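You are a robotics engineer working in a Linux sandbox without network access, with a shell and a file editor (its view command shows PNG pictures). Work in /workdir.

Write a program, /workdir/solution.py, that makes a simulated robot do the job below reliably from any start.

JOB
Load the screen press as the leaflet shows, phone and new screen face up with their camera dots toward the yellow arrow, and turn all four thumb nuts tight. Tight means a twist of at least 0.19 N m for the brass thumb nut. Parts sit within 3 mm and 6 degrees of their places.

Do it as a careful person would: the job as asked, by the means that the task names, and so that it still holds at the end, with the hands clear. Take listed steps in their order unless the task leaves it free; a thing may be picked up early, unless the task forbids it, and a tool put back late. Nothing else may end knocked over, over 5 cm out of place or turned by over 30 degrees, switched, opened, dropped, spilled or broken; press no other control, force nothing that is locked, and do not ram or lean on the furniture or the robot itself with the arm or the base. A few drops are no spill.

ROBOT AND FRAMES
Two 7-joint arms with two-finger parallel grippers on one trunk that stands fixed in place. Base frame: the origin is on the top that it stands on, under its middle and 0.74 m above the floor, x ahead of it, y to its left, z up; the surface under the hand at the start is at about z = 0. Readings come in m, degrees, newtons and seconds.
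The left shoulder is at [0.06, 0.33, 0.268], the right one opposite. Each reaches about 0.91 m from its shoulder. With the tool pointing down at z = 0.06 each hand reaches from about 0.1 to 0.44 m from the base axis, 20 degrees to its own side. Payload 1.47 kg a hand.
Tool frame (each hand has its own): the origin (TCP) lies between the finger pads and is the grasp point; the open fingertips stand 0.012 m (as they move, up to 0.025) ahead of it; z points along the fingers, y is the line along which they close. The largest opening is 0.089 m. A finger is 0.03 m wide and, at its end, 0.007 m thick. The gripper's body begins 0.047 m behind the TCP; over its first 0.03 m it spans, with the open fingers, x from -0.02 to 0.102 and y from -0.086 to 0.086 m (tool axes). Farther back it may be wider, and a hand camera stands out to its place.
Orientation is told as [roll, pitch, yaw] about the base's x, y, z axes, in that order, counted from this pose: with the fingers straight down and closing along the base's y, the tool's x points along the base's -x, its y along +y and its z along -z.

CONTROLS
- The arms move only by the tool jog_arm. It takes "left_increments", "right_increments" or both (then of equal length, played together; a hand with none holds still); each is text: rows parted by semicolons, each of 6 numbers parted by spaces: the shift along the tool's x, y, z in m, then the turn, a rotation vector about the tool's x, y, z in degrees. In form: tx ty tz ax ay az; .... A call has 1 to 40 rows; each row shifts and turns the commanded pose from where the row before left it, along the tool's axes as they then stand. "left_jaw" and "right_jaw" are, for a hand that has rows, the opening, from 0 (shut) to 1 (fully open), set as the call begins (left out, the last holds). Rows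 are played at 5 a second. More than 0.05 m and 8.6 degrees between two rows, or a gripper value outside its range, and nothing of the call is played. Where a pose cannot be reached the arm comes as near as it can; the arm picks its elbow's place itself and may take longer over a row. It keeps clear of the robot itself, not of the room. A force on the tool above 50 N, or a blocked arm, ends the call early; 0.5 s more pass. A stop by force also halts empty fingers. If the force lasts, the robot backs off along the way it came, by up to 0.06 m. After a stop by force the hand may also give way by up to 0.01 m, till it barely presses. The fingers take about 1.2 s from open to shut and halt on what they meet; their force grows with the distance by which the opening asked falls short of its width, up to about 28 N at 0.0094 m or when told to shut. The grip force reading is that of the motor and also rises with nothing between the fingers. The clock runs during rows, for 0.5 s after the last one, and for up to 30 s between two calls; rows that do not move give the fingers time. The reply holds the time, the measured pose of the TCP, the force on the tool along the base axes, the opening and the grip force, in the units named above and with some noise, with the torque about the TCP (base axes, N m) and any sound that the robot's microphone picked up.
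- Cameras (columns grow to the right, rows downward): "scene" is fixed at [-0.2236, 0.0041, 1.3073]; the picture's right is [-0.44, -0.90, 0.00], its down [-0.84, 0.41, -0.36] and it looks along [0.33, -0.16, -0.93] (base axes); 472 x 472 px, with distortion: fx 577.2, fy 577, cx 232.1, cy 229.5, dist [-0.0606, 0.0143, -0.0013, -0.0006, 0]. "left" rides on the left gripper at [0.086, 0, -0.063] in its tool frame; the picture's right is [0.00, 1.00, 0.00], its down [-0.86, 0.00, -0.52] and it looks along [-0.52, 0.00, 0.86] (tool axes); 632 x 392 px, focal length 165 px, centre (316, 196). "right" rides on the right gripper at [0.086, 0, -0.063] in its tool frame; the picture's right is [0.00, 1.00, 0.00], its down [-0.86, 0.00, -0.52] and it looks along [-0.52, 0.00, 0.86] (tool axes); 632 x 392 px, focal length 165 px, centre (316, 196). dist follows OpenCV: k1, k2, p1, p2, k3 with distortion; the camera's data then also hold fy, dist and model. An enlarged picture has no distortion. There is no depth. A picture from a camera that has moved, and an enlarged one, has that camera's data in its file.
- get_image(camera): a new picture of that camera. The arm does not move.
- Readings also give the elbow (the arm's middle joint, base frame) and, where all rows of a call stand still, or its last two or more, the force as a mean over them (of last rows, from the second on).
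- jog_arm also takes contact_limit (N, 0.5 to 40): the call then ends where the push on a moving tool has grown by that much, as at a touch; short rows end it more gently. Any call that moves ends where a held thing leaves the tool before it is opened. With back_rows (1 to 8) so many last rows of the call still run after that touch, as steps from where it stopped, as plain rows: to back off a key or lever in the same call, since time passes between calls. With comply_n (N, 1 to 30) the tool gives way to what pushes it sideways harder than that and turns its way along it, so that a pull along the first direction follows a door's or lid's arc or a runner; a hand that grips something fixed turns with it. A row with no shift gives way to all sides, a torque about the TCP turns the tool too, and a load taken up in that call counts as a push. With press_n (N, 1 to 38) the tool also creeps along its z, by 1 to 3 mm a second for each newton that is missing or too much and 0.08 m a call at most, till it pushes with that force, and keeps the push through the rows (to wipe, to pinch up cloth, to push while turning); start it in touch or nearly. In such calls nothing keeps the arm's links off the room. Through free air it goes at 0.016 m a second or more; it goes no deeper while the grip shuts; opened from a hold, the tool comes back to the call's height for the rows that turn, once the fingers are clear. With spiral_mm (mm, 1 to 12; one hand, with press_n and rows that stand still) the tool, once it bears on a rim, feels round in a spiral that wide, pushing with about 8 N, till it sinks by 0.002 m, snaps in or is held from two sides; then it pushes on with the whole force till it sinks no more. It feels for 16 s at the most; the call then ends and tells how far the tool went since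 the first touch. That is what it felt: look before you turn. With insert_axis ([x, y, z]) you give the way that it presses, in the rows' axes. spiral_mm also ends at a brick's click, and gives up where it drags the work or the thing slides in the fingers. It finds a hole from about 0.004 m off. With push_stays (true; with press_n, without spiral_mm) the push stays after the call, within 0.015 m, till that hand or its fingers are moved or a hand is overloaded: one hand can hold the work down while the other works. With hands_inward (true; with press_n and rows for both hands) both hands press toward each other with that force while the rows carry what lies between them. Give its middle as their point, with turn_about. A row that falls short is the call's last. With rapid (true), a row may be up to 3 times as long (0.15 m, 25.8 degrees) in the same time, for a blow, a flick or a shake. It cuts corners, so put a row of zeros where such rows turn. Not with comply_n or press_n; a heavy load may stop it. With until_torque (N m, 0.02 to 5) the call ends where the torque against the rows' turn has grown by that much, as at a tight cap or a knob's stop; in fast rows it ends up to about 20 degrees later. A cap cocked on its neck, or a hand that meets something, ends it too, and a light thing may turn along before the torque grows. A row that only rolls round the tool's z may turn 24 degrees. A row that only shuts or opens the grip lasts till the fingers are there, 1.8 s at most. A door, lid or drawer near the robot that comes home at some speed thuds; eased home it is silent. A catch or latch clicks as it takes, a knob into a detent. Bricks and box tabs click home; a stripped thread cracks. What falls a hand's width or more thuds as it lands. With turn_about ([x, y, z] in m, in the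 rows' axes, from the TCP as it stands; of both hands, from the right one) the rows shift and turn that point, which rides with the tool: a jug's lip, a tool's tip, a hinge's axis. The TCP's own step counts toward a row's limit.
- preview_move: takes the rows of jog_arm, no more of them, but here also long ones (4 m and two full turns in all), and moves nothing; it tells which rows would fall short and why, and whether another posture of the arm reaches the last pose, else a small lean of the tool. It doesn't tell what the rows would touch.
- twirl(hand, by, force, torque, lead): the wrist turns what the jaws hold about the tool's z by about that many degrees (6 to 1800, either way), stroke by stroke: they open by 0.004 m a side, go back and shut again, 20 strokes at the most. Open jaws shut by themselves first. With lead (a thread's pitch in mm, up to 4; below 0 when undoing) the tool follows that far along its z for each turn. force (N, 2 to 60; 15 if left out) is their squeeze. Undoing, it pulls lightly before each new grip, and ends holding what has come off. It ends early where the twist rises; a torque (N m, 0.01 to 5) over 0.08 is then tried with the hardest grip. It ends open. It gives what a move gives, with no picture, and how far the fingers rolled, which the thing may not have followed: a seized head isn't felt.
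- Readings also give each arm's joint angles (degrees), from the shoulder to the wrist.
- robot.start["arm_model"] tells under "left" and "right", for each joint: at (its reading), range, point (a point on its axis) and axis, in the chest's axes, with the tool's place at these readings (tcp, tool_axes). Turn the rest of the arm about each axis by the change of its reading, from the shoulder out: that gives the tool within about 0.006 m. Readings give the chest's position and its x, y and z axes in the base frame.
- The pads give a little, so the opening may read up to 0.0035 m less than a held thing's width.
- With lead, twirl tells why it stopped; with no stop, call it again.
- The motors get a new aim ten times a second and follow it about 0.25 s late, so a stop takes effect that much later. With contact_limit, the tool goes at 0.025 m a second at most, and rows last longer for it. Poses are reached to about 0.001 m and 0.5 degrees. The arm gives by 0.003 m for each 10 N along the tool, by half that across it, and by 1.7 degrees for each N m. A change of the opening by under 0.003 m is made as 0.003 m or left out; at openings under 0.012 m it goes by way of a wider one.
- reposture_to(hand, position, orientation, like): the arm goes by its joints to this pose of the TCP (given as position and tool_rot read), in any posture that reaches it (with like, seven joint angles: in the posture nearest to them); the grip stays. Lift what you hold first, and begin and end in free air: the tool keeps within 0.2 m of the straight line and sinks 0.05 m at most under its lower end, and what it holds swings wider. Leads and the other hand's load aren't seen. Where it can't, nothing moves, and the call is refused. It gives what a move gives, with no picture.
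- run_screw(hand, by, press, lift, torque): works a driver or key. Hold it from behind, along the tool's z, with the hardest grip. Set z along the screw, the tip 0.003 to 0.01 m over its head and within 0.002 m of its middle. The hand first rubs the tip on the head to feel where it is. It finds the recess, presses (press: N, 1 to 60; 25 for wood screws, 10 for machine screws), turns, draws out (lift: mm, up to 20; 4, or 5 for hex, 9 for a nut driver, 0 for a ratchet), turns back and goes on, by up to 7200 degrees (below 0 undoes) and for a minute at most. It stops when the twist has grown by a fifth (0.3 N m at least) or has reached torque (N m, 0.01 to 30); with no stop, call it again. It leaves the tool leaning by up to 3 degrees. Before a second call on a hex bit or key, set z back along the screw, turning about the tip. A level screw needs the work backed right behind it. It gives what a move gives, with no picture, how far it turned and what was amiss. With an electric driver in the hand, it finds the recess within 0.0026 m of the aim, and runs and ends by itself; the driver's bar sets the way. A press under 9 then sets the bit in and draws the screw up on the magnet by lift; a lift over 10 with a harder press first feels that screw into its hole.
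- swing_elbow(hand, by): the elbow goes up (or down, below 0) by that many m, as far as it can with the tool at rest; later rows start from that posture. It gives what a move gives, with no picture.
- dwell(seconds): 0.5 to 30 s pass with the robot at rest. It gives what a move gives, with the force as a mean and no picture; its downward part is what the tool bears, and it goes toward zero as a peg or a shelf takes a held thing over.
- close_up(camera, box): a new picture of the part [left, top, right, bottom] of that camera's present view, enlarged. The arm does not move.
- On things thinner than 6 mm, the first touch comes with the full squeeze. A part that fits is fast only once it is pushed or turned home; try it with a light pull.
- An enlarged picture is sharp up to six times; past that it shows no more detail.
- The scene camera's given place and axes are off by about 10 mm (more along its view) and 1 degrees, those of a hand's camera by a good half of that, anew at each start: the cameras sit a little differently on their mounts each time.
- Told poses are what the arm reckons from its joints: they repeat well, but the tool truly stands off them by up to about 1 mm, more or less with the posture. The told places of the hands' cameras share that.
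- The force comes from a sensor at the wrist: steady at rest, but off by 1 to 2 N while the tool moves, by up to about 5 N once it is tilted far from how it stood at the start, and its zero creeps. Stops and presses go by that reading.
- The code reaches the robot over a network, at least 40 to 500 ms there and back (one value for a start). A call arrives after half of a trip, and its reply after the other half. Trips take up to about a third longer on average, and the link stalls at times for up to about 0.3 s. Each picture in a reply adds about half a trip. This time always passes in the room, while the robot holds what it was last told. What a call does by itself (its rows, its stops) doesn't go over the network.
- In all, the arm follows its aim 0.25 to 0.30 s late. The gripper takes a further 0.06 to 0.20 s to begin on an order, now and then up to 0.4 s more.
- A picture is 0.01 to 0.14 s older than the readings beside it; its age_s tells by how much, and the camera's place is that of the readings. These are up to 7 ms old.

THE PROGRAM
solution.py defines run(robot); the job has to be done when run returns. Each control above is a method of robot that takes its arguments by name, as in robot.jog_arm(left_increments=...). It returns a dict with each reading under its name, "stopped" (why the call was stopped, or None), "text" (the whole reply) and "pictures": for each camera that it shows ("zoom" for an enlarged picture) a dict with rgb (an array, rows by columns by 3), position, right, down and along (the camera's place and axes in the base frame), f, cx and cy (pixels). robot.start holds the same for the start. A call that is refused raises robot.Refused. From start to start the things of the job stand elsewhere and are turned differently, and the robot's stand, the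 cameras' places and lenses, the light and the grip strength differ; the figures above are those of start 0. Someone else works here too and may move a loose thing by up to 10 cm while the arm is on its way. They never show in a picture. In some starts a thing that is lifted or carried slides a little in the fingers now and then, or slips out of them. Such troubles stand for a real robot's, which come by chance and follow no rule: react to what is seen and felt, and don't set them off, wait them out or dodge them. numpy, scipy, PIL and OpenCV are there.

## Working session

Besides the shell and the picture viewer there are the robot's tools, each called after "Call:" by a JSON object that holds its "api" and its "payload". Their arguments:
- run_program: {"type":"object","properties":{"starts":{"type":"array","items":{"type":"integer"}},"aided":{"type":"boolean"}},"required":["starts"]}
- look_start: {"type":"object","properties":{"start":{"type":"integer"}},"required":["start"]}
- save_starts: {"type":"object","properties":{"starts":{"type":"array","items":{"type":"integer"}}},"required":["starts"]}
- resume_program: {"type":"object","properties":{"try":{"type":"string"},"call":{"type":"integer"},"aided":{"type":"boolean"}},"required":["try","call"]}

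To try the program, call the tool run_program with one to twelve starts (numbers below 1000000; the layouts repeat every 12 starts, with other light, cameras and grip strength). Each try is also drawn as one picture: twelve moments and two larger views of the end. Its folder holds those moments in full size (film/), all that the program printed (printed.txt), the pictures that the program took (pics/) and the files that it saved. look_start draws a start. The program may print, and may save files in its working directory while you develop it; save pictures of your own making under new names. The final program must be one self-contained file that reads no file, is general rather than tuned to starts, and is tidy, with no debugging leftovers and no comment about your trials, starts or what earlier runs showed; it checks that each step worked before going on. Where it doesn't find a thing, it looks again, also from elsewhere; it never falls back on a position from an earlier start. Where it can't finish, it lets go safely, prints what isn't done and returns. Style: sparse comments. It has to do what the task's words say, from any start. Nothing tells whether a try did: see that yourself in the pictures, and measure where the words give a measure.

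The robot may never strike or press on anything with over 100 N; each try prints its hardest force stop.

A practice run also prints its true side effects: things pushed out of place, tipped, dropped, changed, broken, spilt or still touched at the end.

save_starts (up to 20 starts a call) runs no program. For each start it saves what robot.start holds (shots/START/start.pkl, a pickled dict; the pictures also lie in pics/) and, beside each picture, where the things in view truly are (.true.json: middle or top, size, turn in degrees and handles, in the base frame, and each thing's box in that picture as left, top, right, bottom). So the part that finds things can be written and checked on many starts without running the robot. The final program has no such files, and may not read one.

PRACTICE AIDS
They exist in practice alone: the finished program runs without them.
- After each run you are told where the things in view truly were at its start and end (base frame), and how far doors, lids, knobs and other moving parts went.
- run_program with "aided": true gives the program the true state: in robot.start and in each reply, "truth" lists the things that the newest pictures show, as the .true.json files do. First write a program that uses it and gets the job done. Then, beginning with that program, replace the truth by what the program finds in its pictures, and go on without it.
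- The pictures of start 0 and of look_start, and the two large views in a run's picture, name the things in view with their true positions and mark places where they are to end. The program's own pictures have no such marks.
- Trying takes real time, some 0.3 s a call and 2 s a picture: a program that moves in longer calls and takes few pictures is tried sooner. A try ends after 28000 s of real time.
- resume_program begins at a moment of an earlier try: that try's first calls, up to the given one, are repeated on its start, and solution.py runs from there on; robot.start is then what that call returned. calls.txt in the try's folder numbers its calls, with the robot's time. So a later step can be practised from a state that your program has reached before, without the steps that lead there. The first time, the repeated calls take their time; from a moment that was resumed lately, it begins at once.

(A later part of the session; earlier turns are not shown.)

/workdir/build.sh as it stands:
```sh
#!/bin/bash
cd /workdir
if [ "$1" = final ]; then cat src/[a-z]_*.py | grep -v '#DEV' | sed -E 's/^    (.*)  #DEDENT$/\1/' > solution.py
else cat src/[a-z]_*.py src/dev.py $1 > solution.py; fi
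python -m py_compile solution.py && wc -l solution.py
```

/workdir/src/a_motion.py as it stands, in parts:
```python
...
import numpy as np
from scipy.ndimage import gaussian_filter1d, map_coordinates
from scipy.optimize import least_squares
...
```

```bash
cd /workdir && cat src/d_find.py; cat src/dev.py
```

```text
# ---------------------------------------------------------------- finding things

class Plan:
    """A picture laid flat at the height z, in which the outlines of flat shapes are sought."""

    def __init__(self, view, z, cell, reach=.33):
        x, y = (np.arange(c - reach, c + reach, cell) for c in view.p[:2])
        self.P = np.dstack([*np.meshgrid(x, y, indexing='ij'), np.full((len(x), len(y)), z)])
        self.cell, self.seen = cell, view.sees(self.P)
        tones = cv2.GaussianBlur(view.sample(view.pixel(self.P)), (0, 0), .6)
        self.slopes = [g * self.seen[..., None] * 3 for g in np.gradient(tones, axis=(0, 1))]

    def edge(self, outward, signed):
        """How clear an edge across this direction is; a signed one has to be lighter inside."""
        (x, y), (a, b) = self.slopes, outward[:2].astype(np.float32)
        if signed:
            return np.clip((-(x[..., 0] * a + y[..., 0] * b) - .5 * np.abs(x[..., 0] * b - y[..., 0] * a)) / .4, -1, 1)
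        along, across = (np.sqrt(np.einsum('ijk,ijk->ij', g, g)) for g in (x * a + y * b, x * b - y * a))
        return np.clip((along - across) / .2, 0, 1)

    def score(self, sides, signed):
        """For each place, the mean clearness along sides given as (points, outward direction)."""
        total = np.zeros(self.seen.shape, np.float32)
        for points, outward in sides:
            edge = self.edge(outward, signed)
            for i, j in np.rint(points[:, :2] / self.cell).astype(int):
                total += np.roll(edge, (-i, -j), (0, 1))
        return total / sum(len(points) for points, _ in sides)

    def peaks(self, score, least, apart):
        tops = (score >= cv2.dilate(score, np.ones((int(apart / self.cell) * 2 + 1,) * 2))) & (score > least) & self.seen
        return sorted(zip(*np.nonzero(tops)), key=lambda k: -score[k])

    def rectangles(self, length, width, signed, step, least):
        """Middle and heading of each likely rectangle."""
        scores = []
        for angle in range(0, 180, step):
            along, across = level(angle), level(angle + 90)
            spread = np.linspace(-.38, .38, 9)[:, None]
            sides = [(s * width / 2 * across + spread * length * along, s * across) for s in (-1, 1)]
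            sides += [(s * length / 2 * along + spread[::2] * width * across, s * along) for s in (-1, 1)]
            scores.append(self.score(sides if signed else [(np.r_[a[0], b[0]], a[1]) for a, b in (sides[:2], sides[2:])], signed))
        return [(self.P[k], step * np.argmax([score[k] for score in scores]))
                for k in self.peaks(np.max(scores, 0), least, width / 8)[:24]]

    def washers(self, outer, inner):
        ways = circle(1, count=12)
        sides = [(np.array([outer * way, -inner * way]), way) for way in ways]
        return [self.P[k] for k in self.peaks(self.score(sides, True), .4, outer)[:12]]


def standing(kind, p, angle=0):
    return Part(kind, np.r_[p[:2], kind.rest + kind.height / 2], turn(UP, angle))


def face(view, part):
    """Tones from all over a part."""
    kind = part.kind
    P = part.at(np.concatenate([kind.hull[::3] * share for share in (.3, .55, .8)]))
    return view.sample(view.pixel(P[view.sees(P)])) if view.sees(P).any() else np.zeros((1, 3))


def shows_label(view, part):
    x, y, hue = part.kind.label
    P = part.at(np.r_[circle(.002), circle(.004)] + [x, y, part.kind.height / 2])
    return has_hue(view.sample(view.pixel(P)), hue, .25).mean() > .35


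def looks_right(view, part):
    """Whether the colours inside a part's outline are those of its kind."""
    kind, tones = part.kind, face(view, part)
    if kind.hue is not None:
        return has_hue(tones, kind.hue, .55 if kind in (NUT, BACKS[SCREEN]) else .45).mean() > .5
    if (np.linalg.norm(tones[:, 1:], axis=1) < .27).mean() < .7:
        return False
    if kind is PLATE:
        return not any(shows_label(view, Part(other, part.p, part.R @ turn(UP, a))) for other in (PHONE, SCREEN) for a in (0, 180))
    if kind is SLEEVE:
        ground = view.sample(view.pixel(part.p + circle(.016))), view.tones[::8, ::8]
        return np.percentile(tones[:, 0], 70) > np.mean([np.median(some[..., 0]) for some in ground]) + .12
    return shows_label(view, part)


def is_shown(target, views):
    """Whether the views show a part at a pose."""
    seen = fit(target, views, .004, (.003, .003, .0005 if len(views) == 1 else .0025, 0, 0, .05))
    log('  check', target.kind.name, ((seen.p - target.p) * 1e3).round(1), round(angle_of(seen.R @ target.R.T), 1), round(seen.match, 2), looks_right(views[-1], seen))  #DEV
    return (seen.match > (.5 if target.kind is SLEEVE else .3) and is_near(seen, target)
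            and any(looks_right(view, seen) for view in views))


def peg_shows(peg, views):
    """Whether the tip of a peg stands out of its hole."""
    tip = peg.at(np.outer(np.linspace(.009, .0135, 4), UP))
    log('  peg', [(round(heading(view.p - peg.p)), int(has_hue(view.sample(view.pixel(tip)), RED, .3, .35).sum())) for view in views])  #DEV
    return any(has_hue(view.sample(view.pixel(tip)), RED, .3, .35).sum() > 2 for view in views
               if np.linalg.norm((view.p - peg.p)[:2]) > .45 * (view.p - peg.p)[2])


def guesses(view, kinds):
    """Rough poses of parts that stand as they are laid out."""
    for kind in kinds:
        if kind.hue is not None:
            for p, length, width, angle in blobs(view, kind.hue, kind.rest + kind.height / 2):
                if .5 * kind.length < length < 1.4 * kind.length + 1.5 * kind.height and width > .35 * kind.width:
                    yield standing(kind, p, angle)
    if SLEEVE in kinds:
        yield from (standing(SLEEVE, p) for p in Plan(view, SLEEVE.height, .0012).washers(.007, .0035))
    yield from sheet_guesses(view, [kind for kind in kinds if kind in GREY_SHEETS], .018, .5)


def sheet_guesses(view, kinds, z, least):
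    for p, angle in Plan(view, z, .002).rectangles(.124, .058, False, 3, least) if kinds else ():
        yield from (standing(kind, p, angle + a) for kind in kinds for a in (0, 180) if kind.label or not a)


def resting(part, view, foot):
    """A part moved along the line of sight till its foot is at some height."""
    return Part(part.kind, view.point(view.pixel(part.p), part.p[2] + foot - part.foot), part.R)


def best_of(parts):
    return max(parts, key=lambda part: part.match)


def refine(part, views, reach):
    """The part fitted to several views at once, on whichever support suits them best."""
    return best_of(fit(resting(part, views[0], foot), views, reach, (.004, .004, .0005, 0, 0, .1)) for foot in part.kind.rests)


def in_sight(view, part, room, known):
    ray = view.point(view.pixel(part.p) + np.zeros((16, 1)), np.linspace(part.p[2], CLUTTER, 16)[:, None])
    return (view.sees(part.at(part.kind.hull[::5])).mean() > .7 and room.shows(view.p, part.p)
            and trunk_distance(part.p * [1, 1, 0]) > .004
            and all(other.distance(ray).min() > 0 for other in known))


def recognise(views, room, kinds, known):
    """The parts of these kinds that the views show as they are laid out, beside the known ones."""
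    rough = []
    for view in views:
        for guess in guesses(view, kinds):
            if in_sight(view, guess, room, known) and (guess.kind.hue is not None or looks_right(view, guess)):
                part = fit(guess, [view], .004, (.006, .006, .002, 0, 0, .2))
                if part.match > .5 and looks_right(view, part):
                    rough.append((part, view))
    fine = []
    for part, view in sorted(rough, key=lambda pair: -pair[0].match):
        if not any(other.kind is part.kind and np.linalg.norm(other.p - part.p) < .003 for other in fine):
            others = [v for v in views if v is not view and in_sight(v, part, room, known)]
            others.sort(key=lambda v: np.linalg.norm(v.p - part.p))
            fine.append(best_of([refine(part, [view, other], .004) for other in others[:2]] or [refine(part, [view], .003)]))
    chosen = []
    for part in sorted(fine, key=lambda p: p.kind.round + .3 * (p.kind is PLATE) - p.match):
        spare = part.kind.round or sum(other.kind is part.kind for other in chosen) < part.kind.count
        if spare and part.match > .5 and not any(part.covers(other) for other in chosen + known):
            chosen.append(part)
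    return chosen


def fallen_sheets(views, kind, near, reach):
    """Poses of a sheet that has no colour to be told by, at any height and somewhat tilted."""
    rough = []
    for view, z in itertools.product(views, (.006, .02, .04)):
        for guess in sheet_guesses(view, [kind], z, .4):
            guess.p[2] = z - kind.height / 2
            if np.abs(guess.p - near)[:2].max() < reach and looks_right(view, guess):
                rough.append((fit(guess, [view], .008, (.008, .008, .008, .15, .15, .1)), view))
    spots = []
    for part, view in sorted(rough, key=lambda pair: -pair[0].match):
        if part.match > .45 and looks_right(view, part) and sum(np.linalg.norm((part.p - p)[:2]) < .015 for p in spots) < 2:
            spots.append(part.p)
            part = best_of(fit(resting(part, view, foot), views, .008, (.008, .008, .008, .15, .15, .1))
                           for foot in (part.foot, *np.arange(0, .05, .008)))
            part = fit(part, views, .003, (.004, .004, .004, .15, .15, .1))
            flat = fit(Part(kind, part.p, turn(UP, heading(part.R[:, 0]))), views, .003, (.004, .004, .004, 0, 0, .1))
            if looks_right(view, part) and part.foot > -.004:
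                yield part if part.tilted and part.match > flat.match + .02 else flat


class Silhouettes:
    """A search for parts of one kind in any pose, by how well their outlines enclose their colour in several views."""
    WAYS = circle(1, count=12)[:, :2].astype(np.float32)

    def __init__(self, views, kind, things):
        self.views, self.kind, self.things, self.random = views, kind, things, np.random.default_rng()
        self.hull = kind.hull[::2] if kind.round else kind.hull[np.arange(32) % 4 % 3 == 0]
        self.masks = [self.mask(view) for view in views]
        self.leaning = np.array([kind is not BAR_ON_FACE, 1, 0])

    def mask(self, view):
        """For each pixel 1 where it has the part's colour, -1 where it has not, and 0 where that cannot be told."""
        light = view.tones[..., 0]
        if self.kind is SLEEVE:
            size = int(.03 / view.grain(view.point(view.centre, 0))) * 2 + 1
            ground = cv2.medianBlur((light * 40).astype(np.uint8), min(size, 201)) / 40
            mask = np.clip((light - ground - .2) / .1, -1, 1 - 2 * (np.linalg.norm(view.tones[..., 1:], axis=2) > .25))
        else:
            least, spread = (.45, .16) if self.kind in (NUT, TOKEN, PAD) else (.3, .4) if self.kind.hue == GREEN else (.45, .3)
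            mask = np.where(has_hue(view.tones, self.kind.hue, least, spread) & (light > 3.3), 1, -1 * (view.rgb.max(2) < 250))
        return (mask * view.sees(view.point(np.dstack(np.indices(light.shape)[::-1]) + 0., .01))).astype(np.float32)

    def scores(self, P, R, margin):
        total, corners = np.zeros(len(P)), P[:, None] + self.hull @ R.transpose(0, 2, 1)
        for view, mask in zip(self.views, self.masks):
            uv = view.pixel(corners).astype(np.float32)
            uv = np.take_along_axis(uv, (uv @ self.WAYS.T).argmax(1)[..., None], 1)
            sides = np.roll(uv, -1, 1) - uv
            lengths = np.linalg.norm(sides, axis=2) + 1e-6
            outward = (sides[..., ::-1] * [1, -1] * (margin / view.grain(P)[:, None] / lengths)[..., None]).astype(np.float32)
            inside, outside = (sum(cv2.remap(mask, uv + t * sides + s * outward, None, cv2.INTER_LINEAR)
                                   for t in (.12, .37, .63, .88)) / 4 for s in (-1, 1))
            total += ((.65 * inside - .35 * outside) * lengths).sum(1) / lengths.sum(1)
        return total / len(self.views) + 50 * np.minimum(corners[..., 2].min(1) + .002, 0)

    def seeds(self, near, reach):
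        """Random places round a point that have the part's colour in two views."""
        P = self.random.uniform([-reach, -reach, .002], [reach, reach, .062], (800, 1000, 3)) + near * [1, 1, 0]
        votes = sum(cv2.remap(cv2.blur(mask, (5, 5)), view.pixel(P).astype(np.float32), None, cv2.INTER_NEAREST) > 0
                    for view, mask in zip(self.views, self.masks))
        P = self.random.permutation(np.repeat(P[votes >= (2 if len(self.views) > 2 else 1)], 8, 0))
        return P[:9000 if self.kind.round else 30000]

    def climb(self, P, R, tilting):
        """The best pose near some seeds, by ever finer random steps."""
        size, random = self.kind.width ** .5 * .03, self.random
        for step in .7 ** np.arange(8):
            chosen, steps = np.arange(300) % len(P), random.uniform(0, step, (300, 1)) * (np.arange(300)[:, None] >= len(P))
            spins = random.normal(0, .3, (300, 3)) * steps
            P = P[chosen] + random.normal(0, size, (300, 3)) * [1, 1, 2] * steps
            R = (Rotation.from_rotvec(spins * UP).as_matrix() @ R[chosen]
                 @ Rotation.from_rotvec(spins * self.leaning * tilting).as_matrix())
            best = np.argsort(-self.scores(P, R, .0008 + size * step / 2))[:10]
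            P, R = P[best], R[best]
        flipped = R[0, 2, 2] < 0 and self.kind not in (PEG, NUT)
        return Part(self.kind, P[0], R[0] @ turn([1, 0, 0], 180 * flipped))

    def settle(self, part, tilting):
        """A pose fitted to the edges. Plain attitudes and the usual supports are given the benefit of the doubt."""
        axes = turn(UP, heading(part.R[:, 0]))
        part = fit(part, self.views, .003, (.003, .003, .005, *self.leaning[:2] * .15 * tilting, .1), axes)
        foot = min((0, TRAY, RISER, BED), key=lambda z: abs(z - part.foot))
        supported = abs(foot - part.foot) < .002 and not tilting
        if supported:
            part = fit(Part(part.kind, part.p + (foot - part.foot) * UP, part.R), self.views, .002, (.002, .002, 0, 0, 0, .05))
        hull = part.at(part.kind.hull)
        alone = np.min([trunk_distance(hull)] + [thing.distance(hull) for thing in self.things]) > .004 + part.kind.length / 10
        doubt = (.04 * tilting + .03 * (not supported) + .05 * (alone and (foot > 0 or not supported))
                 + .12 * (part.kind is PEG and part.R[2, 2] < -.7))
        part.match = .6 * part.match + .4 * self.scores(part.p[None], part.R[None], .001)[0] - doubt
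        return part

    def parts(self, near, reach):
        """The best pose at each likely spot."""
        kind, P, random = self.kind, self.seeds(near, reach), self.random
        if not len(P):
            return
        plain = (0, 90, 180) if kind in (PEG, NUT) else (0, 90) if kind.round else (0,)
        tilts = [np.zeros((len(P), 2)) + [tilt, 0] for tilt in plain]
        tilts.append(random.uniform(0, [180, 0], (len(P), 2)) if kind.round
                     else random.normal(0, [20, 0] if kind is BAR_ON_FACE else [12, 35], (len(P), 2)))
        R = [Rotation.from_euler('ZYX', np.c_[random.uniform(0, 360, len(P)), some], degrees=True).as_matrix() for some in tilts]
        scores = np.array([self.scores(P, some, .0008 + kind.width ** .5 * .015) for some in R]) + .3
        for _ in range(10):
            if scores.max() < .45:
                return
            close = np.linalg.norm(P - P[scores.max(0).argmax()], axis=1) < max(.013, kind.length / 4)
            part = best_of(self.settle(self.climb(P[k], R[n][k], n == len(plain)), n == len(plain))
                           for n, k in enumerate(np.argsort(-scores * close)[:, :10]))
            scores[:, close | (part.distance(P) < .003)] = 0
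            yield part


def find_fallen(views, kind, near, reach, things):
    """Poses of parts of one kind round a point, however they lie on the bench or on other things; the clearest first."""
    found = []
    for shape in (BAR_ON_FACE, BAR_ON_EDGE) if kind is BAR else filter(None, (kind, BACKS.get(kind))):
        by_edges = shape in (*GREY_SHEETS, BACKS[SCREEN])
        for part in fallen_sheets(views, shape, near, reach) if by_edges else Silhouettes(views, shape, things).parts(near, reach):
            if shape is BAR_ON_EDGE:
                part.R = part.R @ turn([1, 0, 0], math.copysign(90, -part.R[2, 1]))
            part.kind, part.face_down = kind, shape is BACKS.get(kind)
            found.append(part)
    found.sort(key=lambda part: -part.match)
    return [part for k, part in enumerate(found) if kind.round or all(other.share_of(part) < .45 for other in found[:k])]


def find_leaflet(views):
    """The middle of the leaflet's foot, and the heading that faces it; or None."""
    half, found = Room.LEAFLET_WIDTH / 2, []
    rise = Room.LEAFLET_HEIGHT / 2 / math.sin(math.radians(Room.LEAFLET_SLOPE))
    card = Kind('leaflet', 1, slab(2 * rise, 2 * half, .001, 0))
    card.tint = LIGHT
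    for view in views:
        plan = Plan(view, 0, .003, .55)
        for angle in range(-16, 17, 2):
            ahead, side = level(angle), level(angle + 90)
            score = plan.score([(np.linspace(-half, half, 60)[:, None] * side, -ahead)], True)
            R = turn(UP, angle) @ turn([0, 1, 0], -Room.LEAFLET_SLOPE)
            found += [(score[k], Part(card, plan.P[k] + rise * R[:, 0], R)) for k in plan.peaks(score, .55, .03)[:1]]
    found = [fit(part, views, .015, (.02, .02, 0, 0, 0, .05)) for _, part in sorted(found, key=lambda f: -f[0])[:4]]
    best = max(found, key=lambda part: part.match, default=None)
    log('leaflet', best and (best.at([-rise, 0, 0]), heading(best.R[:, 0]), best.match))  #DEV
    find_leaflet.best = best  #DEV
    if best and best.match > .25:
        return best.at([-rise, 0, 0]), heading(best.R[:, 0]), half


import pickle, time, types, sys, base64, zlib
REFUSAL = 200
np.set_printoptions(precision=4, suppress=True, linewidth=200)
LOG, HARNESS = [], []
def log(*a):
    LOG.append(' '.join(map(str, a)))
    if str(a[0]) == 'LOST' and not HARNESS: print(*a)
KEPT, SNAPS, TAG, CALLS, STATE = [], {}, [''], [0], None
def keep(view):
    if TAG[0] is not None: KEPT.append(dict(n=len(KEPT), call=CALLS[0], tag=TAG[0], arm=view.eye.arm.name, rgb=cv2.imencode('.png', view.rgb)[1].tobytes(), f=view.f, centre=view.centre, told=view.told, tool=(*view.tool, view.opening), offset=view.eye.offset.copy(), truth=getattr(view.eye, 'truth', None), q=view.eye.arm.q))
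def dump():
    open('log.txt', 'w').write('\n'.join(LOG) + '\n'); print(collections.Counter(l[8:50] for l in LOG if l.startswith('TROUBLE')))
    pickle.dump(KEPT, open('views.pkl', 'wb')); pickle.dump(SNAPS, open('snaps.pkl', 'wb'))
class Counted:
    def __init__(s, robot):
        s.robot, s.Refused, s.start = robot, robot.Refused, robot.start
        if STATE: s.start = dict(pickle.loads(zlib.decompress(base64.b85decode(STATE)))['start'], **{k: v for k, v in robot.start.items() if k != 'pictures'})
    def __getattr__(s, name):
        def call(**k):
            CALLS[0] += 1
            r = getattr(s.robot, name)(**k)
            if r.get('stopped') and 'as was asked' not in r['stopped'] and 'spiral_mm' not in k and name != 'twirl': log('STOP', CALLS[0], name, r['stopped'][:200])
            for l in r['text'].split('\n'):
                if 'sound' in l or 'heard' in l or 'microphone' in l: log('SOUND', CALLS[0], l[:120])
            return r
        return call
BYNAME = {k.name: k for k in KINDS + (PRESS,)}
def pack(p): return p and (p.kind.name, p.p, p.R, p.match, p.tries, p.face_down)
def unpack(t):
    if t: p = Part(BYNAME[t[0]], t[1], t[2]); p.match = t[3]; p.tries = t[4] if len(t) > 4 else 0; p.face_down = len(t) > 5 and t[5]; return p
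def snapshot(job):
    start = {'pictures': {}}
    for a in job.arms:
        pic = job.robot.start['pictures'][a.name]
        start.update({k: v for k, v in a.reply.items() if k.startswith(a.name)})
        start['pictures'][a.name] = dict(pic, rgb=np.zeros_like(pic['rgb'][:1, :1]))
    SNAPS[CALLS[0]] = dict(start=start, n=len(job.fitted), fitted=[job.places.index(p) for p in job.fitted], rests=[pack(p) for p in job.rests], doubt=job.in_doubt, loose=[pack(p) for p in job.loose], leaflet=job.room.leaflet, last={k.name: p for k, p in job.last_seen.items()}, clues=[(c.kind.name, *c[1:]) for c in job.clues], places=[pack(p) for p in job.places], call=CALLS[0],
        arms=[dict(press=pack(a.press), jaw=a.jaw, marks=a.marks.patches, eye={k: v for k, v in vars(a.eye).items() if k not in ('arm', 'truth')}) for a in job.arms])
def restore(job):
    if not STATE: return False
    s = pickle.loads(zlib.decompress(base64.b85decode(STATE)))
    job.places = [unpack(p) for p in s['places']]
    job.fitted, job.rests, job.in_doubt = [job.places[k] for k in s['fitted']], [unpack(p) for p in s['rests']], s['doubt']
    job.loose, job.room.leaflet, CALLS[0] = [unpack(p) for p in s['loose']], s['leaflet'], s['call']
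    job.last_seen, job.clues = {BYNAME[k]: p for k, p in s['last'].items()}, [Clue(BYNAME[c[0]], *c[1:]) for c in s['clues']]
    for a, d in zip(job.arms, s['arms']): a.press, a.jaw = unpack(d['press']), d['jaw']; vars(a.eye).update(d['eye']); a.marks = Marks.__new__(Marks); a.marks.patches = d['marks']
    for k in s['views']:
        p, R = k['told']
        v = View(dict(rgb=cv2.imdecode(np.frombuffer(k['rgb'], np.uint8), 1), f=k['f'], cx=k['centre'][0] + .5, cy=k['centre'][1] + .5, position=p, right=R[:, 0], down=R[:, 1], along=R[:, 2]), getattr(job, k['arm']).eye)
        KEPT[-1]['tag'] = 'survey'; job.overview.append(v)
    return True
```

```bash
cd /workdir && sed -i 's/from scipy.ndimage import gaussian_filter1d, map_coordinates/from scipy.ndimage import gaussian_filter1d/' src/a_motion.py && ./build.sh final && python -c "import solution" && cp solution.py old/final_046.py
```

```text
2129 solution.py
```

Call:
{"api": "run_program", "payload": {"starts": [300,301,302,303,304,305,306,307,308,309,310,311]}}

```text
start 300: the program ran to its end; ended at 2509 s after 1191 calls; force stops 0; side effects: none; picture: runs/046_start300/film.png
truly, at the start (base frame, m): blue bed mat middle [0.158, -0.048, 0.015], turned -97.0 degrees; purple phone body middle [0.169, 0.041, 0.017], turned -97.0 degrees; new glass screen middle [0.204, -0.288, 0.014], turned -88.0 degrees; yellow cushion pad middle [0.207, -0.378, 0.015], turned -88.0 degrees; silver pressure plate middle [0.209, -0.468, 0.017], turned -88.0 degrees; red stop peg middle [0.144, 0.192, 0.016], turned 143.0 degrees; white spacer sleeve middle [0.41, 0.131, 0.012], turned -44.0 degrees; red stop peg middle [0.35, 0.111, 0.016], turned 143.0 degrees; white spacer sleeve middle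 [0.367, -0.12, 0.012], turned -63.0 degrees; red stop peg middle [0.41, 0.028, 0.016], turned -141.0 degrees; white spacer sleeve middle [0.397, -0.193, 0.012], turned 171.0 degrees; red stop peg middle [0.068, -0.218, 0.016], turned -106.0 degrees; white spacer sleeve middle [0.284, 0.131, 0.012], turned 174.0 degrees; green cross bar middle [0.311, -0.332, 0.017], turned -90.0 degrees; green cross bar middle [0.353, -0.332, 0.017], turned -90.0 degrees; orange job token middle [0.186, 0.144, 0.016], turned -82.0 degrees
truly, at the end (base frame, m): blue bed mat middle [0.233, -0.173, 0.018], turned 90.0 degrees; purple phone body middle [0.232, -0.172, 0.023], turned -90.0 degrees; new glass screen middle [0.232, -0.171, 0.028], turned -90.0 degrees; yellow cushion pad middle [0.232, -0.172, 0.031], turned -90.0 degrees; silver pressure plate middle [0.233, -0.173, 0.037], turned -90.0 degrees; white spacer sleeve middle [0.187, -0.123, 0.028], turned -88.0 degrees; red stop peg middle [0.258, -0.138, 0.022], turned 35.0 degrees; white spacer sleeve middle [0.278, -0.221, 0.028], turned 88.0 degrees; red stop peg middle [0.206, -0.206, 0.022], turned -54.0 degrees; white spacer sleeve middle [0.187, -0.222, 0.028], turned 2.0 degrees; red stop peg middle [0.166, -0.19, 0.022], turned -148.0 degrees; white spacer sleeve middle [0.277, -0.123, 0.028], turned 59.0 degrees; green cross bar middle [0.276, -0.172, 0.045], turned -90.0 degrees; green cross bar middle [0.187, -0.173, 0.045], turned -90.0 degrees; orange job token middle [0.151, -0.13, 0.019], turned -77.0 degrees; brass thumb nut middle [0.187, -0.221, 0.055], turned -63.0 degrees

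start 301: the program ran to its end; ended at 1890 s after 976 calls; force stops 0; side effects: none; picture: runs/046_start301/film.png
truly, at the start (base frame, m): blue bed mat middle [0.18, -0.038, 0.015], turned -77.0 degrees; purple phone body middle [0.16, 0.05, 0.017], turned -77.0 degrees; new glass screen middle [0.191, -0.292, 0.014], turned -89.0 degrees; yellow cushion pad middle [0.192, -0.382, 0.015], turned -89.0 degrees; silver pressure plate middle [0.193, -0.472, 0.017], turned -89.0 degrees; red stop peg middle [0.287, 0.178, 0.016], turned 96.0 degrees; white spacer sleeve middle [0.399, 0.087, 0.012], turned 40.0 degrees; red stop peg middle [0.367, -0.127, 0.016], turned -165.0 degrees; white spacer sleeve middle [0.231, 0.165, 0.012], turned 122.0 degrees; red stop peg middle [0.304, 0.118, 0.016], turned 75.0 degrees; white spacer sleeve middle [0.334, 0.153, 0.012], turned -42.0 degrees; red stop peg middle [0.409, -0.086, 0.016], turned 143.0 degrees; white spacer sleeve middle [0.387, -0.187, 0.012], turned -34.0 degrees; green cross bar middle [0.298, -0.343, 0.017], turned -91.0 degrees; green cross bar middle [0.34, -0.343, 0.017], turned -91.0 degrees; orange job token middle [0.146, 0.139, 0.016], turned -93.0 degrees
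truly, at the end (base frame, m): blue bed mat middle [0.231, -0.173, 0.018], turned -90.0 degrees; purple phone body middle [0.232, -0.172, 0.023], turned -91.0 degrees; new glass screen middle [0.232, -0.17, 0.028], turned -90.0 degrees; yellow cushion pad middle [0.231, -0.171, 0.031], turned -91.0 degrees; silver pressure plate middle [0.231, -0.171, 0.037], turned -91.0 degrees; red stop peg middle [0.298, -0.154, 0.022], turned 66.0 degrees; white spacer sleeve middle [0.276, -0.221, 0.028], turned 86.0 degrees; red stop peg middle [0.165, -0.19, 0.022], turned -144.0 degrees; white spacer sleeve middle [0.277, -0.123, 0.028], turned 134.0 degrees; red stop peg middle [0.258, -0.138, 0.022], turned -27.0 degrees; white spacer sleeve middle [0.186, -0.123, 0.028], turned -83.0 degrees; red stop peg middle [0.206, -0.206, 0.022], turned 137.0 degrees; white spacer sleeve middle [0.186, -0.221, 0.028], turned -159.0 degrees; green cross bar middle [0.276, -0.172, 0.045], turned -90.0 degrees; green cross bar middle [0.186, -0.172, 0.045], turned -90.0 degrees; orange job token middle [0.152, -0.13, 0.019], turned -131.0 degrees

start 302: the program ran to its end; ended at 2186 s after 1084 calls; force stops 0; side effects: none; picture: runs/046_start302/film.png
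truly, at the start (base frame, m): blue bed mat middle [0.192, -0.042, 0.015], turned -90.0 degrees; purple phone body middle [0.192, 0.048, 0.017], turned -90.0 degrees; new glass screen middle [0.196, -0.318, 0.014], turned -91.0 degrees; yellow cushion pad middle [0.194, -0.408, 0.015], turned -91.0 degrees; silver pressure plate middle [0.192, -0.498, 0.017], turned -91.0 degrees; red stop peg middle [0.158, 0.171, 0.016], turned -104.0 degrees; white spacer sleeve middle [0.197, 0.182, 0.012], turned -122.0 degrees; red stop peg middle [0.437, 0.121, 0.016], turned 4.0 degrees; white spacer sleeve middle [0.406, 0.068, 0.012], turned 43.0 degrees; white spacer sleeve middle [0.374, -0.219, 0.012], turned -68.0 degrees; green cross bar middle [0.309, -0.321, 0.017], turned -94.0 degrees; green cross bar middle [0.351, -0.324, 0.017], turned -94.0 degrees; orange job token middle [0.082, 0.068, 0.016], turned -107.0 degrees; brass thumb nut middle [0.437, -0.381, 0.007], turned 83.0 degrees; brass thumb nut middle [-0.013, -0.218, 0.007], turned -101.0 degrees; brass thumb nut middle [0.323, -0.437, 0.012], turned 121.0 degrees
truly, at the end (base frame, m): blue bed mat middle [0.232, -0.171, 0.018], turned -90.0 degrees; purple phone body middle [0.231, -0.173, 0.023], turned -90.0 degrees; new glass screen middle [0.232, -0.171, 0.028], turned -90.0 degrees; yellow cushion pad middle [0.232, -0.171, 0.031], turned -90.0 degrees; silver pressure plate middle [0.232, -0.172, 0.037], turned -90.0 degrees; white spacer sleeve middle [0.187, -0.123, 0.028], turned 62.0 degrees; red stop peg middle [0.165, -0.19, 0.022], turned 50.0 degrees; white spacer sleeve middle [0.277, -0.123, 0.028], turned -144.0 degrees; red stop peg middle [0.258, -0.138, 0.022], turned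 -151.0 degrees; white spacer sleeve middle [0.277, -0.221, 0.028], turned 159.0 degrees; red stop peg middle [0.206, -0.206, 0.022], turned -36.0 degrees; white spacer sleeve middle [0.186, -0.222, 0.028], turned 138.0 degrees; green cross bar middle [0.278, -0.173, 0.045], turned -90.0 degrees; green cross bar middle [0.187, -0.171, 0.045], turned -90.0 degrees; orange job token middle [0.152, -0.131, 0.019], turned -147.0 degrees; brass thumb nut middle [0.187, -0.123, 0.055], turned 125.0 degrees

start 303: the program ran to its end; ended at 2414 s after 1177 calls; force stops 0; side effects: none; picture: runs/046_start303/film.png
truly, at the start (base frame, m): blue bed mat middle [0.149, -0.043, 0.015], turned -99.0 degrees; purple phone body middle [0.164, 0.046, 0.017], turned -99.0 degrees; new glass screen middle [0.185, -0.286, 0.014], turned -90.0 degrees; yellow cushion pad middle [0.185, -0.376, 0.015], turned -90.0 degrees; silver pressure plate middle [0.186, -0.466, 0.017], turned -90.0 degrees; red stop peg middle [0.397, -0.095, 0.016], turned -47.0 degrees; white spacer sleeve middle [0.436, 0.146, 0.012], turned 135.0 degrees; red stop peg middle [0.401, -0.257, 0.016], turned 118.0 degrees; white spacer sleeve middle [0.271, -0.058, 0.012], turned -147.0 degrees; red stop peg middle [0.415, 0.008, 0.016], turned -9.0 degrees; white spacer sleeve middle [0.314, 0.219, 0.012], turned 121.0 degrees; red stop peg middle [0.402, 0.06, 0.016], turned -92.0 degrees; white spacer sleeve middle [0.4, -0.148, 0.012], turned -17.0 degrees; green cross bar middle [0.296, -0.334, 0.017], turned -86.0 degrees; green cross bar middle [0.337, -0.331, 0.017], turned -86.0 degrees; orange job token middle [0.343, 0.159, 0.016], turned -80.0 degrees
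truly, at the end (base frame, m): blue bed mat middle [0.233, -0.172, 0.018], turned -90.0 degrees; purple phone body middle [0.232, -0.172, 0.023], turned -90.0 degrees; new glass screen middle [0.231, -0.171, 0.028], turned -90.0 degrees; yellow cushion pad middle [0.231, -0.172, 0.031], turned -90.0 degrees; silver pressure plate middle [0.231, -0.172, 0.037], turned -90.0 degrees; red stop peg middle [0.206, -0.206, 0.022], turned -8.0 degrees; white spacer sleeve middle [0.187, -0.123, 0.028], turned 79.0 degrees; red stop peg middle [0.165, -0.19, 0.022], turned 159.0 degrees; white spacer sleeve middle [0.276, -0.221, 0.028], turned -44.0 degrees; white spacer sleeve middle [0.277, -0.124, 0.028], turned 52.0 degrees; white spacer sleeve middle [0.187, -0.221, 0.028], turned -173.0 degrees; green cross bar middle [0.187, -0.171, 0.045], turned -90.0 degrees; green cross bar middle [0.277, -0.173, 0.045], turned -90.0 degrees; orange job token middle [0.152, -0.13, 0.019], turned -105.0 degrees; brass thumb nut middle [0.187, -0.123, 0.055], turned 113.0 degrees; brass thumb nut middle [0.277, -0.221, 0.055], turned 172.0 degrees

start 304: the program ran to its end; ended at 1732 s after 882 calls; force stops 0; side effects: none; picture: runs/046_start304/film.png
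truly, at the start (base frame, m): blue bed mat middle [0.192, -0.042, 0.015], turned -90.0 degrees; purple phone body middle [0.192, 0.048, 0.017], turned -90.0 degrees; new glass screen middle [0.195, -0.319, 0.014], turned -88.0 degrees; yellow cushion pad middle [0.198, -0.409, 0.015], turned -88.0 degrees; silver pressure plate middle [0.201, -0.499, 0.017], turned -88.0 degrees; red stop peg middle [0.355, -0.101, 0.016], turned 157.0 degrees; red stop peg middle [0.453, 0.07, 0.016], turned 65.0 degrees; white spacer sleeve middle [0.4, 0.111, 0.012], turned 138.0 degrees; red stop peg middle [0.377, -0.147, 0.016], turned -130.0 degrees; white spacer sleeve middle [0.407, -0.127, 0.012], turned -102.0 degrees; green cross bar middle [0.32, -0.329, 0.017], turned -84.0 degrees; green cross bar middle [0.362, -0.324, 0.017], turned -84.0 degrees; orange job token middle [0.14, 0.151, 0.016], turned -80.0 degrees; brass thumb nut middle [0.437, -0.572, 0.007], turned 56.0 degrees; brass thumb nut middle [0.371, -0.216, 0.007], turned 109.0 degrees; screen press leaflet middle [0.539, -0.186, 0.133], turned -90.0 degrees
truly, at the end (base frame, m): blue bed mat middle [0.232, -0.174, 0.018], turned -91.0 degrees; purple phone body middle [0.231, -0.174, 0.023], turned -91.0 degrees; silver pressure plate middle [0.233, -0.174, 0.037], turned -91.0 degrees; red stop peg middle [0.205, -0.207, 0.022], turned 151.0 degrees; white spacer sleeve middle [0.276, -0.221, 0.028], turned -49.0 degrees; red stop peg middle [0.258, -0.139, 0.022], turned 30.0 degrees; white spacer sleeve middle [0.186, -0.123, 0.028], turned 94.0 degrees; red stop peg middle [0.165, -0.19, 0.022], turned -106.0 degrees; white spacer sleeve middle [0.186, -0.221, 0.028], turned 174.0 degrees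; green cross bar middle [0.186, -0.173, 0.045], turned -91.0 degrees; green cross bar middle [0.277, -0.174, 0.045], turned -90.0 degrees; orange job token middle [0.14, 0.151, 0.016], turned -80.0 degrees; brass thumb nut middle [0.277, -0.222, 0.055], turned 90.0 degrees; brass thumb nut middle [0.187, -0.123, 0.055], turned 79.0 degrees; brass thumb nut middle [0.041, -0.409, 0.007], turned -49.0 degrees; brass thumb nut middle [0.187, -0.221, 0.055], turned 93.0 degrees
Stopped: there is no way to grip the thumb nut. Not done: 1 x thumb nut, 1 x job token.

start 305: the program ran to its end; ended at 2127 s after 988 calls; force stops 0; side effects: none; picture: runs/046_start305/film.png
truly, at the start (base frame, m): blue bed mat middle [0.194, -0.057, 0.015], turned -88.0 degrees; purple phone body middle [0.191, 0.033, 0.017], turned -88.0 degrees; new glass screen middle [0.192, -0.302, 0.014], turned -90.0 degrees; yellow cushion pad middle [0.192, -0.392, 0.015], turned -90.0 degrees; silver pressure plate middle [0.192, -0.482, 0.017], turned -90.0 degrees; white spacer sleeve middle [0.391, -0.243, 0.012], turned 28.0 degrees; red stop peg middle [0.369, -0.142, 0.016], turned 75.0 degrees; white spacer sleeve middle [0.088, 0.098, 0.012], turned 96.0 degrees; red stop peg middle [0.355, -0.211, 0.016], turned -55.0 degrees; white spacer sleeve middle [0.339, 0.095, 0.017], turned 125.0 degrees; red stop peg middle [0.306, -0.078, 0.016], turned 171.0 degrees; white spacer sleeve middle [0.41, -0.29, 0.012], turned -179.0 degrees; green cross bar middle [0.311, -0.332, 0.017], turned -90.0 degrees; green cross bar middle [0.353, -0.332, 0.017], turned -90.0 degrees; orange job token middle [0.289, 0.165, 0.016], turned -98.0 degrees; brass thumb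 nut middle [0.079, -0.216, 0.007], turned 161.0 degrees
truly, at the end (base frame, m): blue bed mat middle [0.233, -0.172, 0.018], turned -90.0 degrees; purple phone body middle [0.232, -0.173, 0.023], turned -90.0 degrees; new glass screen middle [0.233, -0.172, 0.028], turned -90.0 degrees; yellow cushion pad middle [0.232, -0.173, 0.031], turned -91.0 degrees; silver pressure plate middle [0.233, -0.174, 0.037], turned -90.0 degrees; red stop peg middle [0.206, -0.206, 0.022], turned 8.0 degrees; white spacer sleeve middle [0.277, -0.221, 0.028], turned -140.0 degrees; red stop peg middle [0.258, -0.139, 0.022], turned -4.0 degrees; red stop peg middle [0.166, -0.19, 0.022], turned -16.0 degrees; white spacer sleeve middle [0.188, -0.123, 0.028], turned 89.0 degrees; red stop peg middle [0.299, -0.154, 0.022], turned 160.0 degrees; white spacer sleeve middle [0.187, -0.222, 0.028], turned 26.0 degrees; green cross bar middle [0.277, -0.173, 0.045], turned -90.0 degrees; green cross bar middle [0.188, -0.172, 0.045], turned -90.0 degrees; orange job token middle [0.152, -0.13, 0.019], turned -108.0 degrees; brass thumb nut middle [0.277, -0.123, 0.055], turned -97.0 degrees

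start 306: the program ran to its end; ended at 2255 s after 1180 calls; force stops 0; side effects: none; picture: runs/046_start306/film.png
truly, at the start (base frame, m): blue bed mat middle [0.129, -0.029, 0.015], turned -95.0 degrees; purple phone body middle [0.137, 0.061, 0.017], turned -95.0 degrees; new glass screen middle [0.188, -0.299, 0.014], turned -88.0 degrees; yellow cushion pad middle [0.192, -0.389, 0.015], turned -88.0 degrees; silver pressure plate middle [0.196, -0.479, 0.017], turned -88.0 degrees; red stop peg middle [0.418, -0.008, 0.016], turned -38.0 degrees; white spacer sleeve middle [0.239, -0.008, 0.012], turned 97.0 degrees; red stop peg middle [0.422, -0.04, 0.016], turned 74.0 degrees; white spacer sleeve middle [0.405, 0.09, 0.012], turned 78.0 degrees; red stop peg middle [0.416, -0.251, 0.016], turned 66.0 degrees; white spacer sleeve middle [0.423, -0.317, 0.012], turned 174.0 degrees; red stop peg middle [0.408, -0.104, 0.016], turned -17.0 degrees; white spacer sleeve middle [0.134, 0.153, 0.012], turned 119.0 degrees; green cross bar middle [0.311, -0.363, 0.017], turned -85.0 degrees; green cross bar middle [0.353, -0.36, 0.017], turned -85.0 degrees; orange job token middle [0.252, 0.124, 0.016], turned -108.0 degrees
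truly, at the end (base frame, m): purple phone body middle [0.231, -0.172, 0.023], turned -91.0 degrees; yellow cushion pad middle [0.233, -0.17, 0.031], turned -90.0 degrees; silver pressure plate middle [0.234, -0.171, 0.037], turned -91.0 degrees; red stop peg middle [0.258, -0.138, 0.022], turned -9.0 degrees; white spacer sleeve middle [0.187, -0.122, 0.028], turned 46.0 degrees; red stop peg middle [0.165, -0.19, 0.022], turned 116.0 degrees; white spacer sleeve middle [0.187, -0.221, 0.028], turned 35.0 degrees; red stop peg middle [0.206, -0.205, 0.022], turned 23.0 degrees; green cross bar middle [0.276, -0.172, 0.045], turned -90.0 degrees; green cross bar middle [0.186, -0.171, 0.045], turned -90.0 degrees; orange job token middle [0.151, -0.129, 0.019], turned -103.0 degrees; brass thumb nut middle [0.277, -0.221, 0.055], turned -39.0 degrees; brass thumb nut middle [0.187, -0.221, 0.055], turned 95.0 degrees; brass thumb nut middle [0.187, -0.123, 0.055], turned -157.0 degrees; brass thumb nut middle [0.277, -0.123, 0.055], turned 67.0 degrees; clamp rest middle [0.337, -0.421, 0.007], turned -85.0 degrees

start 307: the program ran to its end; ended at 2271 s after 1099 calls; force stops 0; side effects: none; picture: runs/046_start307/film.png
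truly, at the start (base frame, m): blue bed mat middle [0.192, -0.042, 0.015], turned -90.0 degrees; purple phone body middle [0.192, 0.048, 0.017], turned -90.0 degrees; new glass screen middle [0.192, -0.302, 0.014], turned -90.0 degrees; yellow cushion pad middle [0.192, -0.392, 0.015], turned -90.0 degrees; silver pressure plate middle [0.192, -0.482, 0.017], turned -90.0 degrees; red stop peg middle [0.285, 0.121, 0.016], turned 177.0 degrees; white spacer sleeve middle [0.387, -0.215, 0.012], turned 132.0 degrees; red stop peg middle [0.207, 0.215, 0.016], turned 124.0 degrees; white spacer sleeve middle [0.084, -0.024, 0.012], turned 150.0 degrees; red stop peg middle [0.085, -0.226, 0.016], turned 0.0 degrees; white spacer sleeve middle [0.234, 0.117, 0.012], turned 165.0 degrees; red stop peg middle [0.071, 0.11, 0.016], turned -13.0 degrees; white spacer sleeve middle [0.412, 0.011, 0.012], turned 8.0 degrees; green cross bar middle [0.352, -0.326, 0.017], turned -104.0 degrees; green cross bar middle [0.393, -0.336, 0.017], turned -104.0 degrees; orange job token middle [0.279, 0.185, 0.016], turned -122.0 degrees
truly, at the end (base frame, m): blue bed mat middle [0.231, -0.172, 0.018], turned -90.0 degrees; purple phone body middle [0.233, -0.172, 0.023], turned -90.0 degrees; new glass screen middle [0.232, -0.171, 0.028], turned -90.0 degrees; yellow cushion pad middle [0.231, -0.171, 0.031], turned -90.0 degrees; silver pressure plate middle [0.231, -0.171, 0.037], turned -90.0 degrees; red stop peg middle [0.258, -0.138, 0.022], turned 69.0 degrees; white spacer sleeve middle [0.187, -0.221, 0.028], turned -23.0 degrees; white spacer sleeve middle [0.277, -0.123, 0.028], turned -174.0 degrees; red stop peg middle [0.165, -0.19, 0.022], turned -55.0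 degrees; white spacer sleeve middle [0.187, -0.123, 0.028], turned 136.0 degrees; red stop peg middle [0.206, -0.205, 0.022], turned 102.0 degrees; white spacer sleeve middle [0.277, -0.22, 0.028], turned 125.0 degrees; green cross bar middle [0.278, -0.172, 0.045], turned -90.0 degrees; green cross bar middle [0.188, -0.173, 0.045], turned -90.0 degrees; orange job token middle [0.153, -0.13, 0.019], turned -168.0 degrees; brass thumb nut middle [0.277, -0.123, 0.055], turned -92.0 degrees

start 308: the program ran to its end; ended at 2132 s after 1073 calls; force stops 0; side effects: none; picture: runs/046_start308/film.png
truly, at the start (base frame, m): blue bed mat middle [0.166, -0.048, 0.015], turned -98.0 degrees; purple phone body middle [0.178, 0.041, 0.017], turned -98.0 degrees; new glass screen middle [0.192, -0.302, 0.014], turned -90.0 degrees; yellow cushion pad middle [0.192, -0.392, 0.015], turned -90.0 degrees; silver pressure plate middle [0.192, -0.482, 0.017], turned -90.0 degrees; red stop peg middle [0.406, -0.195, 0.016], turned 41.0 degrees; red stop peg middle [0.393, -0.227, 0.016], turned 47.0 degrees; white spacer sleeve middle [0.396, -0.096, 0.012], turned 115.0 degrees; red stop peg middle [0.325, 0.104, 0.021], turned 5.0 degrees; white spacer sleeve middle [0.366, -0.174, 0.012], turned 102.0 degrees; red stop peg middle [0.419, -0.346, 0.016], turned 39.0 degrees; white spacer sleeve middle [0.467, 0.035, 0.012], turned 154.0 degrees; green cross bar middle [0.31, -0.324, 0.017], turned -90.0 degrees; green cross bar middle [0.352, -0.324, 0.017], turned -90.0 degrees; orange job token middle [0.219, 0.169, 0.016], turned -95.0 degrees; brass thumb nut middle [0.311, -0.548, 0.007], turned -179.0 degrees
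truly, at the end (base frame, m): blue bed mat middle [0.231, -0.173, 0.018], turned -90.0 degrees; purple phone body middle [0.232, -0.172, 0.023], turned -91.0 degrees; new glass screen middle [0.233, -0.171, 0.028], turned -91.0 degrees; yellow cushion pad middle [0.232, -0.171, 0.031], turned -91.0 degrees; silver pressure plate middle [0.232, -0.171, 0.037], turned -91.0 degrees; red stop peg middle [0.258, -0.138, 0.022], turned -8.0 degrees; white spacer sleeve middle [0.277, -0.122, 0.028], turned 71.0 degrees; red stop peg middle [0.206, -0.206, 0.022], turned 58.0 degrees; white spacer sleeve middle [0.277, -0.221, 0.028], turned -92.0 degrees; red stop peg middle [0.299, -0.154, 0.022], turned -14.0 degrees; white spacer sleeve middle [0.188, -0.221, 0.028], turned -71.0 degrees; red stop peg middle [0.165, -0.19, 0.022], turned 94.0 degrees; white spacer sleeve middle [0.187, -0.123, 0.028], turned -16.0 degrees; green cross bar middle [0.277, -0.173, 0.045], turned -90.0 degrees; green cross bar middle [0.187, -0.173, 0.045], turned -90.0 degrees; orange job token middle [0.152, -0.131, 0.019], turned -88.0 degrees

start 309: the program ran to its end; ended at 2072 s after 1037 calls; force stops 0; side effects: none; picture: runs/046_start309/film.png
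truly, at the start (base frame, m): blue bed mat middle [0.192, -0.042, 0.015], turned -90.0 degrees; purple phone body middle [0.192, 0.048, 0.017], turned -90.0 degrees; new glass screen middle [0.192, -0.302, 0.014], turned -90.0 degrees; yellow cushion pad middle [0.192, -0.392, 0.015], turned -90.0 degrees; silver pressure plate middle [0.192, -0.482, 0.017], turned -90.0 degrees; red stop peg middle [0.379, -0.145, 0.016], turned -96.0 degrees; white spacer sleeve middle [0.399, -0.049, 0.017], turned 103.0 degrees; red stop peg middle [0.284, 0.137, 0.016], turned 170.0 degrees; white spacer sleeve middle [0.408, -0.181, 0.012], turned -119.0 degrees; red stop peg middle [0.367, -0.112, 0.016], turned 49.0 degrees; white spacer sleeve middle [0.028, -0.139, 0.012], turned -2.0 degrees; red stop peg middle [0.174, 0.198, 0.016], turned -7.0 degrees; white spacer sleeve middle [0.057, -0.193, 0.012], turned -172.0 degrees; green cross bar middle [0.305, -0.324, 0.017], turned -85.0 degrees; green cross bar middle [0.346, -0.32, 0.017], turned -85.0 degrees; brass thumb nut middle [0.105, -0.589, 0.007], turned 106.0 degrees
truly, at the end (base frame, m): blue bed mat middle [0.232, -0.172, 0.018], turned -90.0 degrees; purple phone body middle [0.231, -0.172, 0.023], turned -90.0 degrees; new glass screen middle [0.232, -0.17, 0.028], turned -90.0 degrees; yellow cushion pad middle [0.231, -0.172, 0.031], turned -90.0 degrees; silver pressure plate middle [0.233, -0.172, 0.037], turned -90.0 degrees; red stop peg middle [0.165, -0.19, 0.022], turned -45.0 degrees; white spacer sleeve middle [0.277, -0.123, 0.028], turned 138.0 degrees; red stop peg middle [0.258, -0.138, 0.022], turned 81.0 degrees; white spacer sleeve middle [0.277, -0.221, 0.028], turned 135.0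 degrees; red stop peg middle [0.206, -0.206, 0.022], turned 45.0 degrees; white spacer sleeve middle [0.187, -0.123, 0.028], turned -73.0 degrees; white spacer sleeve middle [0.186, -0.221, 0.028], turned 54.0 degrees; green cross bar middle [0.186, -0.172, 0.045], turned -90.0 degrees; green cross bar middle [0.277, -0.171, 0.045], turned -90.0 degrees; orange job token middle [0.151, -0.13, 0.019], turned -57.0 degrees; brass thumb nut middle [0.187, -0.221, 0.055], turned -152.0 degrees

start 310: the program ran to its end; ended at 2264 s after 1069 calls; force stops 0; side effects: none; picture: runs/046_start310/film.png
truly, at the start (base frame, m): blue bed mat middle [0.195, -0.041, 0.015], turned -91.0 degrees; purple phone body middle [0.198, 0.049, 0.017], turned -91.0 degrees; new glass screen middle [0.195, -0.295, 0.014], turned -92.0 degrees; yellow cushion pad middle [0.192, -0.384, 0.015], turned -92.0 degrees; silver pressure plate middle [0.188, -0.474, 0.017], turned -92.0 degrees; white spacer sleeve middle [0.099, -0.069, 0.012], turned 10.0 degrees; red stop peg middle [0.298, 0.224, 0.016], turned -61.0 degrees; white spacer sleeve middle [0.041, 0.109, 0.012], turned -167.0 degrees; red stop peg middle [0.332, 0.119, 0.016], turned 155.0 degrees; white spacer sleeve middle [0.405, 0.084, 0.012], turned 166.0 degrees; green cross bar middle [0.303, -0.337, 0.017], turned -90.0 degrees; green cross bar middle [0.345, -0.337, 0.017], turned -90.0 degrees; orange job token middle [0.295, 0.174, 0.016], turned -78.0 degrees; brass thumb nut middle [0.398, -0.523, 0.007], turned 166.0 degrees; brass thumb nut middle [0.294, -0.577, 0.007], turned 69.0 degrees; brass thumb nut middle [0.364, -0.178, 0.007], turned 84.0 degrees
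truly, at the end (base frame, m): blue bed mat middle [0.233, -0.173, 0.018], turned -90.0 degrees; purple phone body middle [0.232, -0.173, 0.023], turned -90.0 degrees; new glass screen middle [0.231, -0.173, 0.028], turned -90.0 degrees; yellow cushion pad middle [0.232, -0.172, 0.031], turned -91.0 degrees; silver pressure plate middle [0.233, -0.172, 0.037], turned -90.0 degrees; red stop peg middle [0.207, -0.207, 0.022], turned 124.0 degrees; white spacer sleeve middle [0.187, -0.222, 0.028], turned -179.0 degrees; red stop peg middle [0.299, -0.154, 0.022], turned -96.0 degrees; white spacer sleeve middle [0.186, -0.124, 0.028], turned 135.0 degrees; red stop peg middle [0.258, -0.139, 0.022], turned 45.0 degrees; red stop peg middle [0.165, -0.192, 0.022], turned 135.0 degrees; white spacer sleeve middle [0.278, -0.222, 0.028], turned -138.0 degrees; green cross bar middle [0.277, -0.173, 0.045], turned -89.0 degrees; green cross bar middle [0.187, -0.174, 0.045], turned -89.0 degrees; orange job token middle [0.152, -0.132, 0.019], turned -87.0 degrees; brass thumb nut middle [0.187, -0.125, 0.055], turned -127.0 degrees

start 311: the program ran to its end; ended at 2296 s after 1029 calls; force stops 0; side effects: none; picture: runs/046_start311/film.png
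truly, at the start (base frame, m): blue bed mat middle [0.177, -0.055, 0.015], turned -90.0 degrees; purple phone body middle [0.177, 0.035, 0.017], turned -90.0 degrees; new glass screen middle [0.192, -0.302, 0.014], turned -90.0 degrees; yellow cushion pad middle [0.192, -0.392, 0.015], turned -90.0 degrees; silver pressure plate middle [0.192, -0.482, 0.017], turned -90.0 degrees; red stop peg middle [0.396, -0.201, 0.016], turned -71.0 degrees; white spacer sleeve middle [0.368, -0.135, 0.012], turned -15.0 degrees; red stop peg middle [0.401, 0.182, 0.016], turned 76.0 degrees; white spacer sleeve middle [0.271, 0.162, 0.012], turned -125.0 degrees; white spacer sleeve middle [0.219, 0.148, 0.012], turned -3.0 degrees; red stop peg middle [0.396, -0.01, 0.016], turned 108.0 degrees; white spacer sleeve middle [0.366, -0.199, 0.012], turned 76.0 degrees; green cross bar middle [0.35, -0.328, 0.017], turned -89.0 degrees; green cross bar middle [0.392, -0.327, 0.017], turned -89.0 degrees; orange job token middle [0.124, 0.167, 0.016], turned -76.0 degrees; brass thumb nut middle [0.081, -0.146, 0.007], turned 148.0 degrees
truly, at the end (base frame, m): blue bed mat middle [0.232, -0.172, 0.018], turned -90.0 degrees; purple phone body middle [0.233, -0.172, 0.023], turned -90.0 degrees; new glass screen middle [0.232, -0.17, 0.028], turned -90.0 degrees; yellow cushion pad middle [0.231, -0.17, 0.031], turned -90.0 degrees; silver pressure plate middle [0.233, -0.171, 0.037], turned -90.0 degrees; red stop peg middle [0.165, -0.19, 0.022], turned -45.0 degrees; white spacer sleeve middle [0.278, -0.221, 0.028], turned 156.0 degrees; red stop peg middle [0.299, -0.154, 0.022], turned 41.0 degrees; white spacer sleeve middle [0.277, -0.123, 0.028], turned 68.0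 degrees; red stop peg middle [0.258, -0.137, 0.022], turned -153.0 degrees; white spacer sleeve middle [0.187, -0.123, 0.028], turned -31.0 degrees; white spacer sleeve middle [0.187, -0.221, 0.028], turned -90.0 degrees; green cross bar middle [0.186, -0.171, 0.045], turned -90.0 degrees; green cross bar middle [0.277, -0.172, 0.045], turned -90.0 degrees; orange job token middle [0.152, -0.13, 0.019], turned -85.0 degrees; brass thumb nut middle [0.277, -0.123, 0.055], turned 77.0 degrees
```

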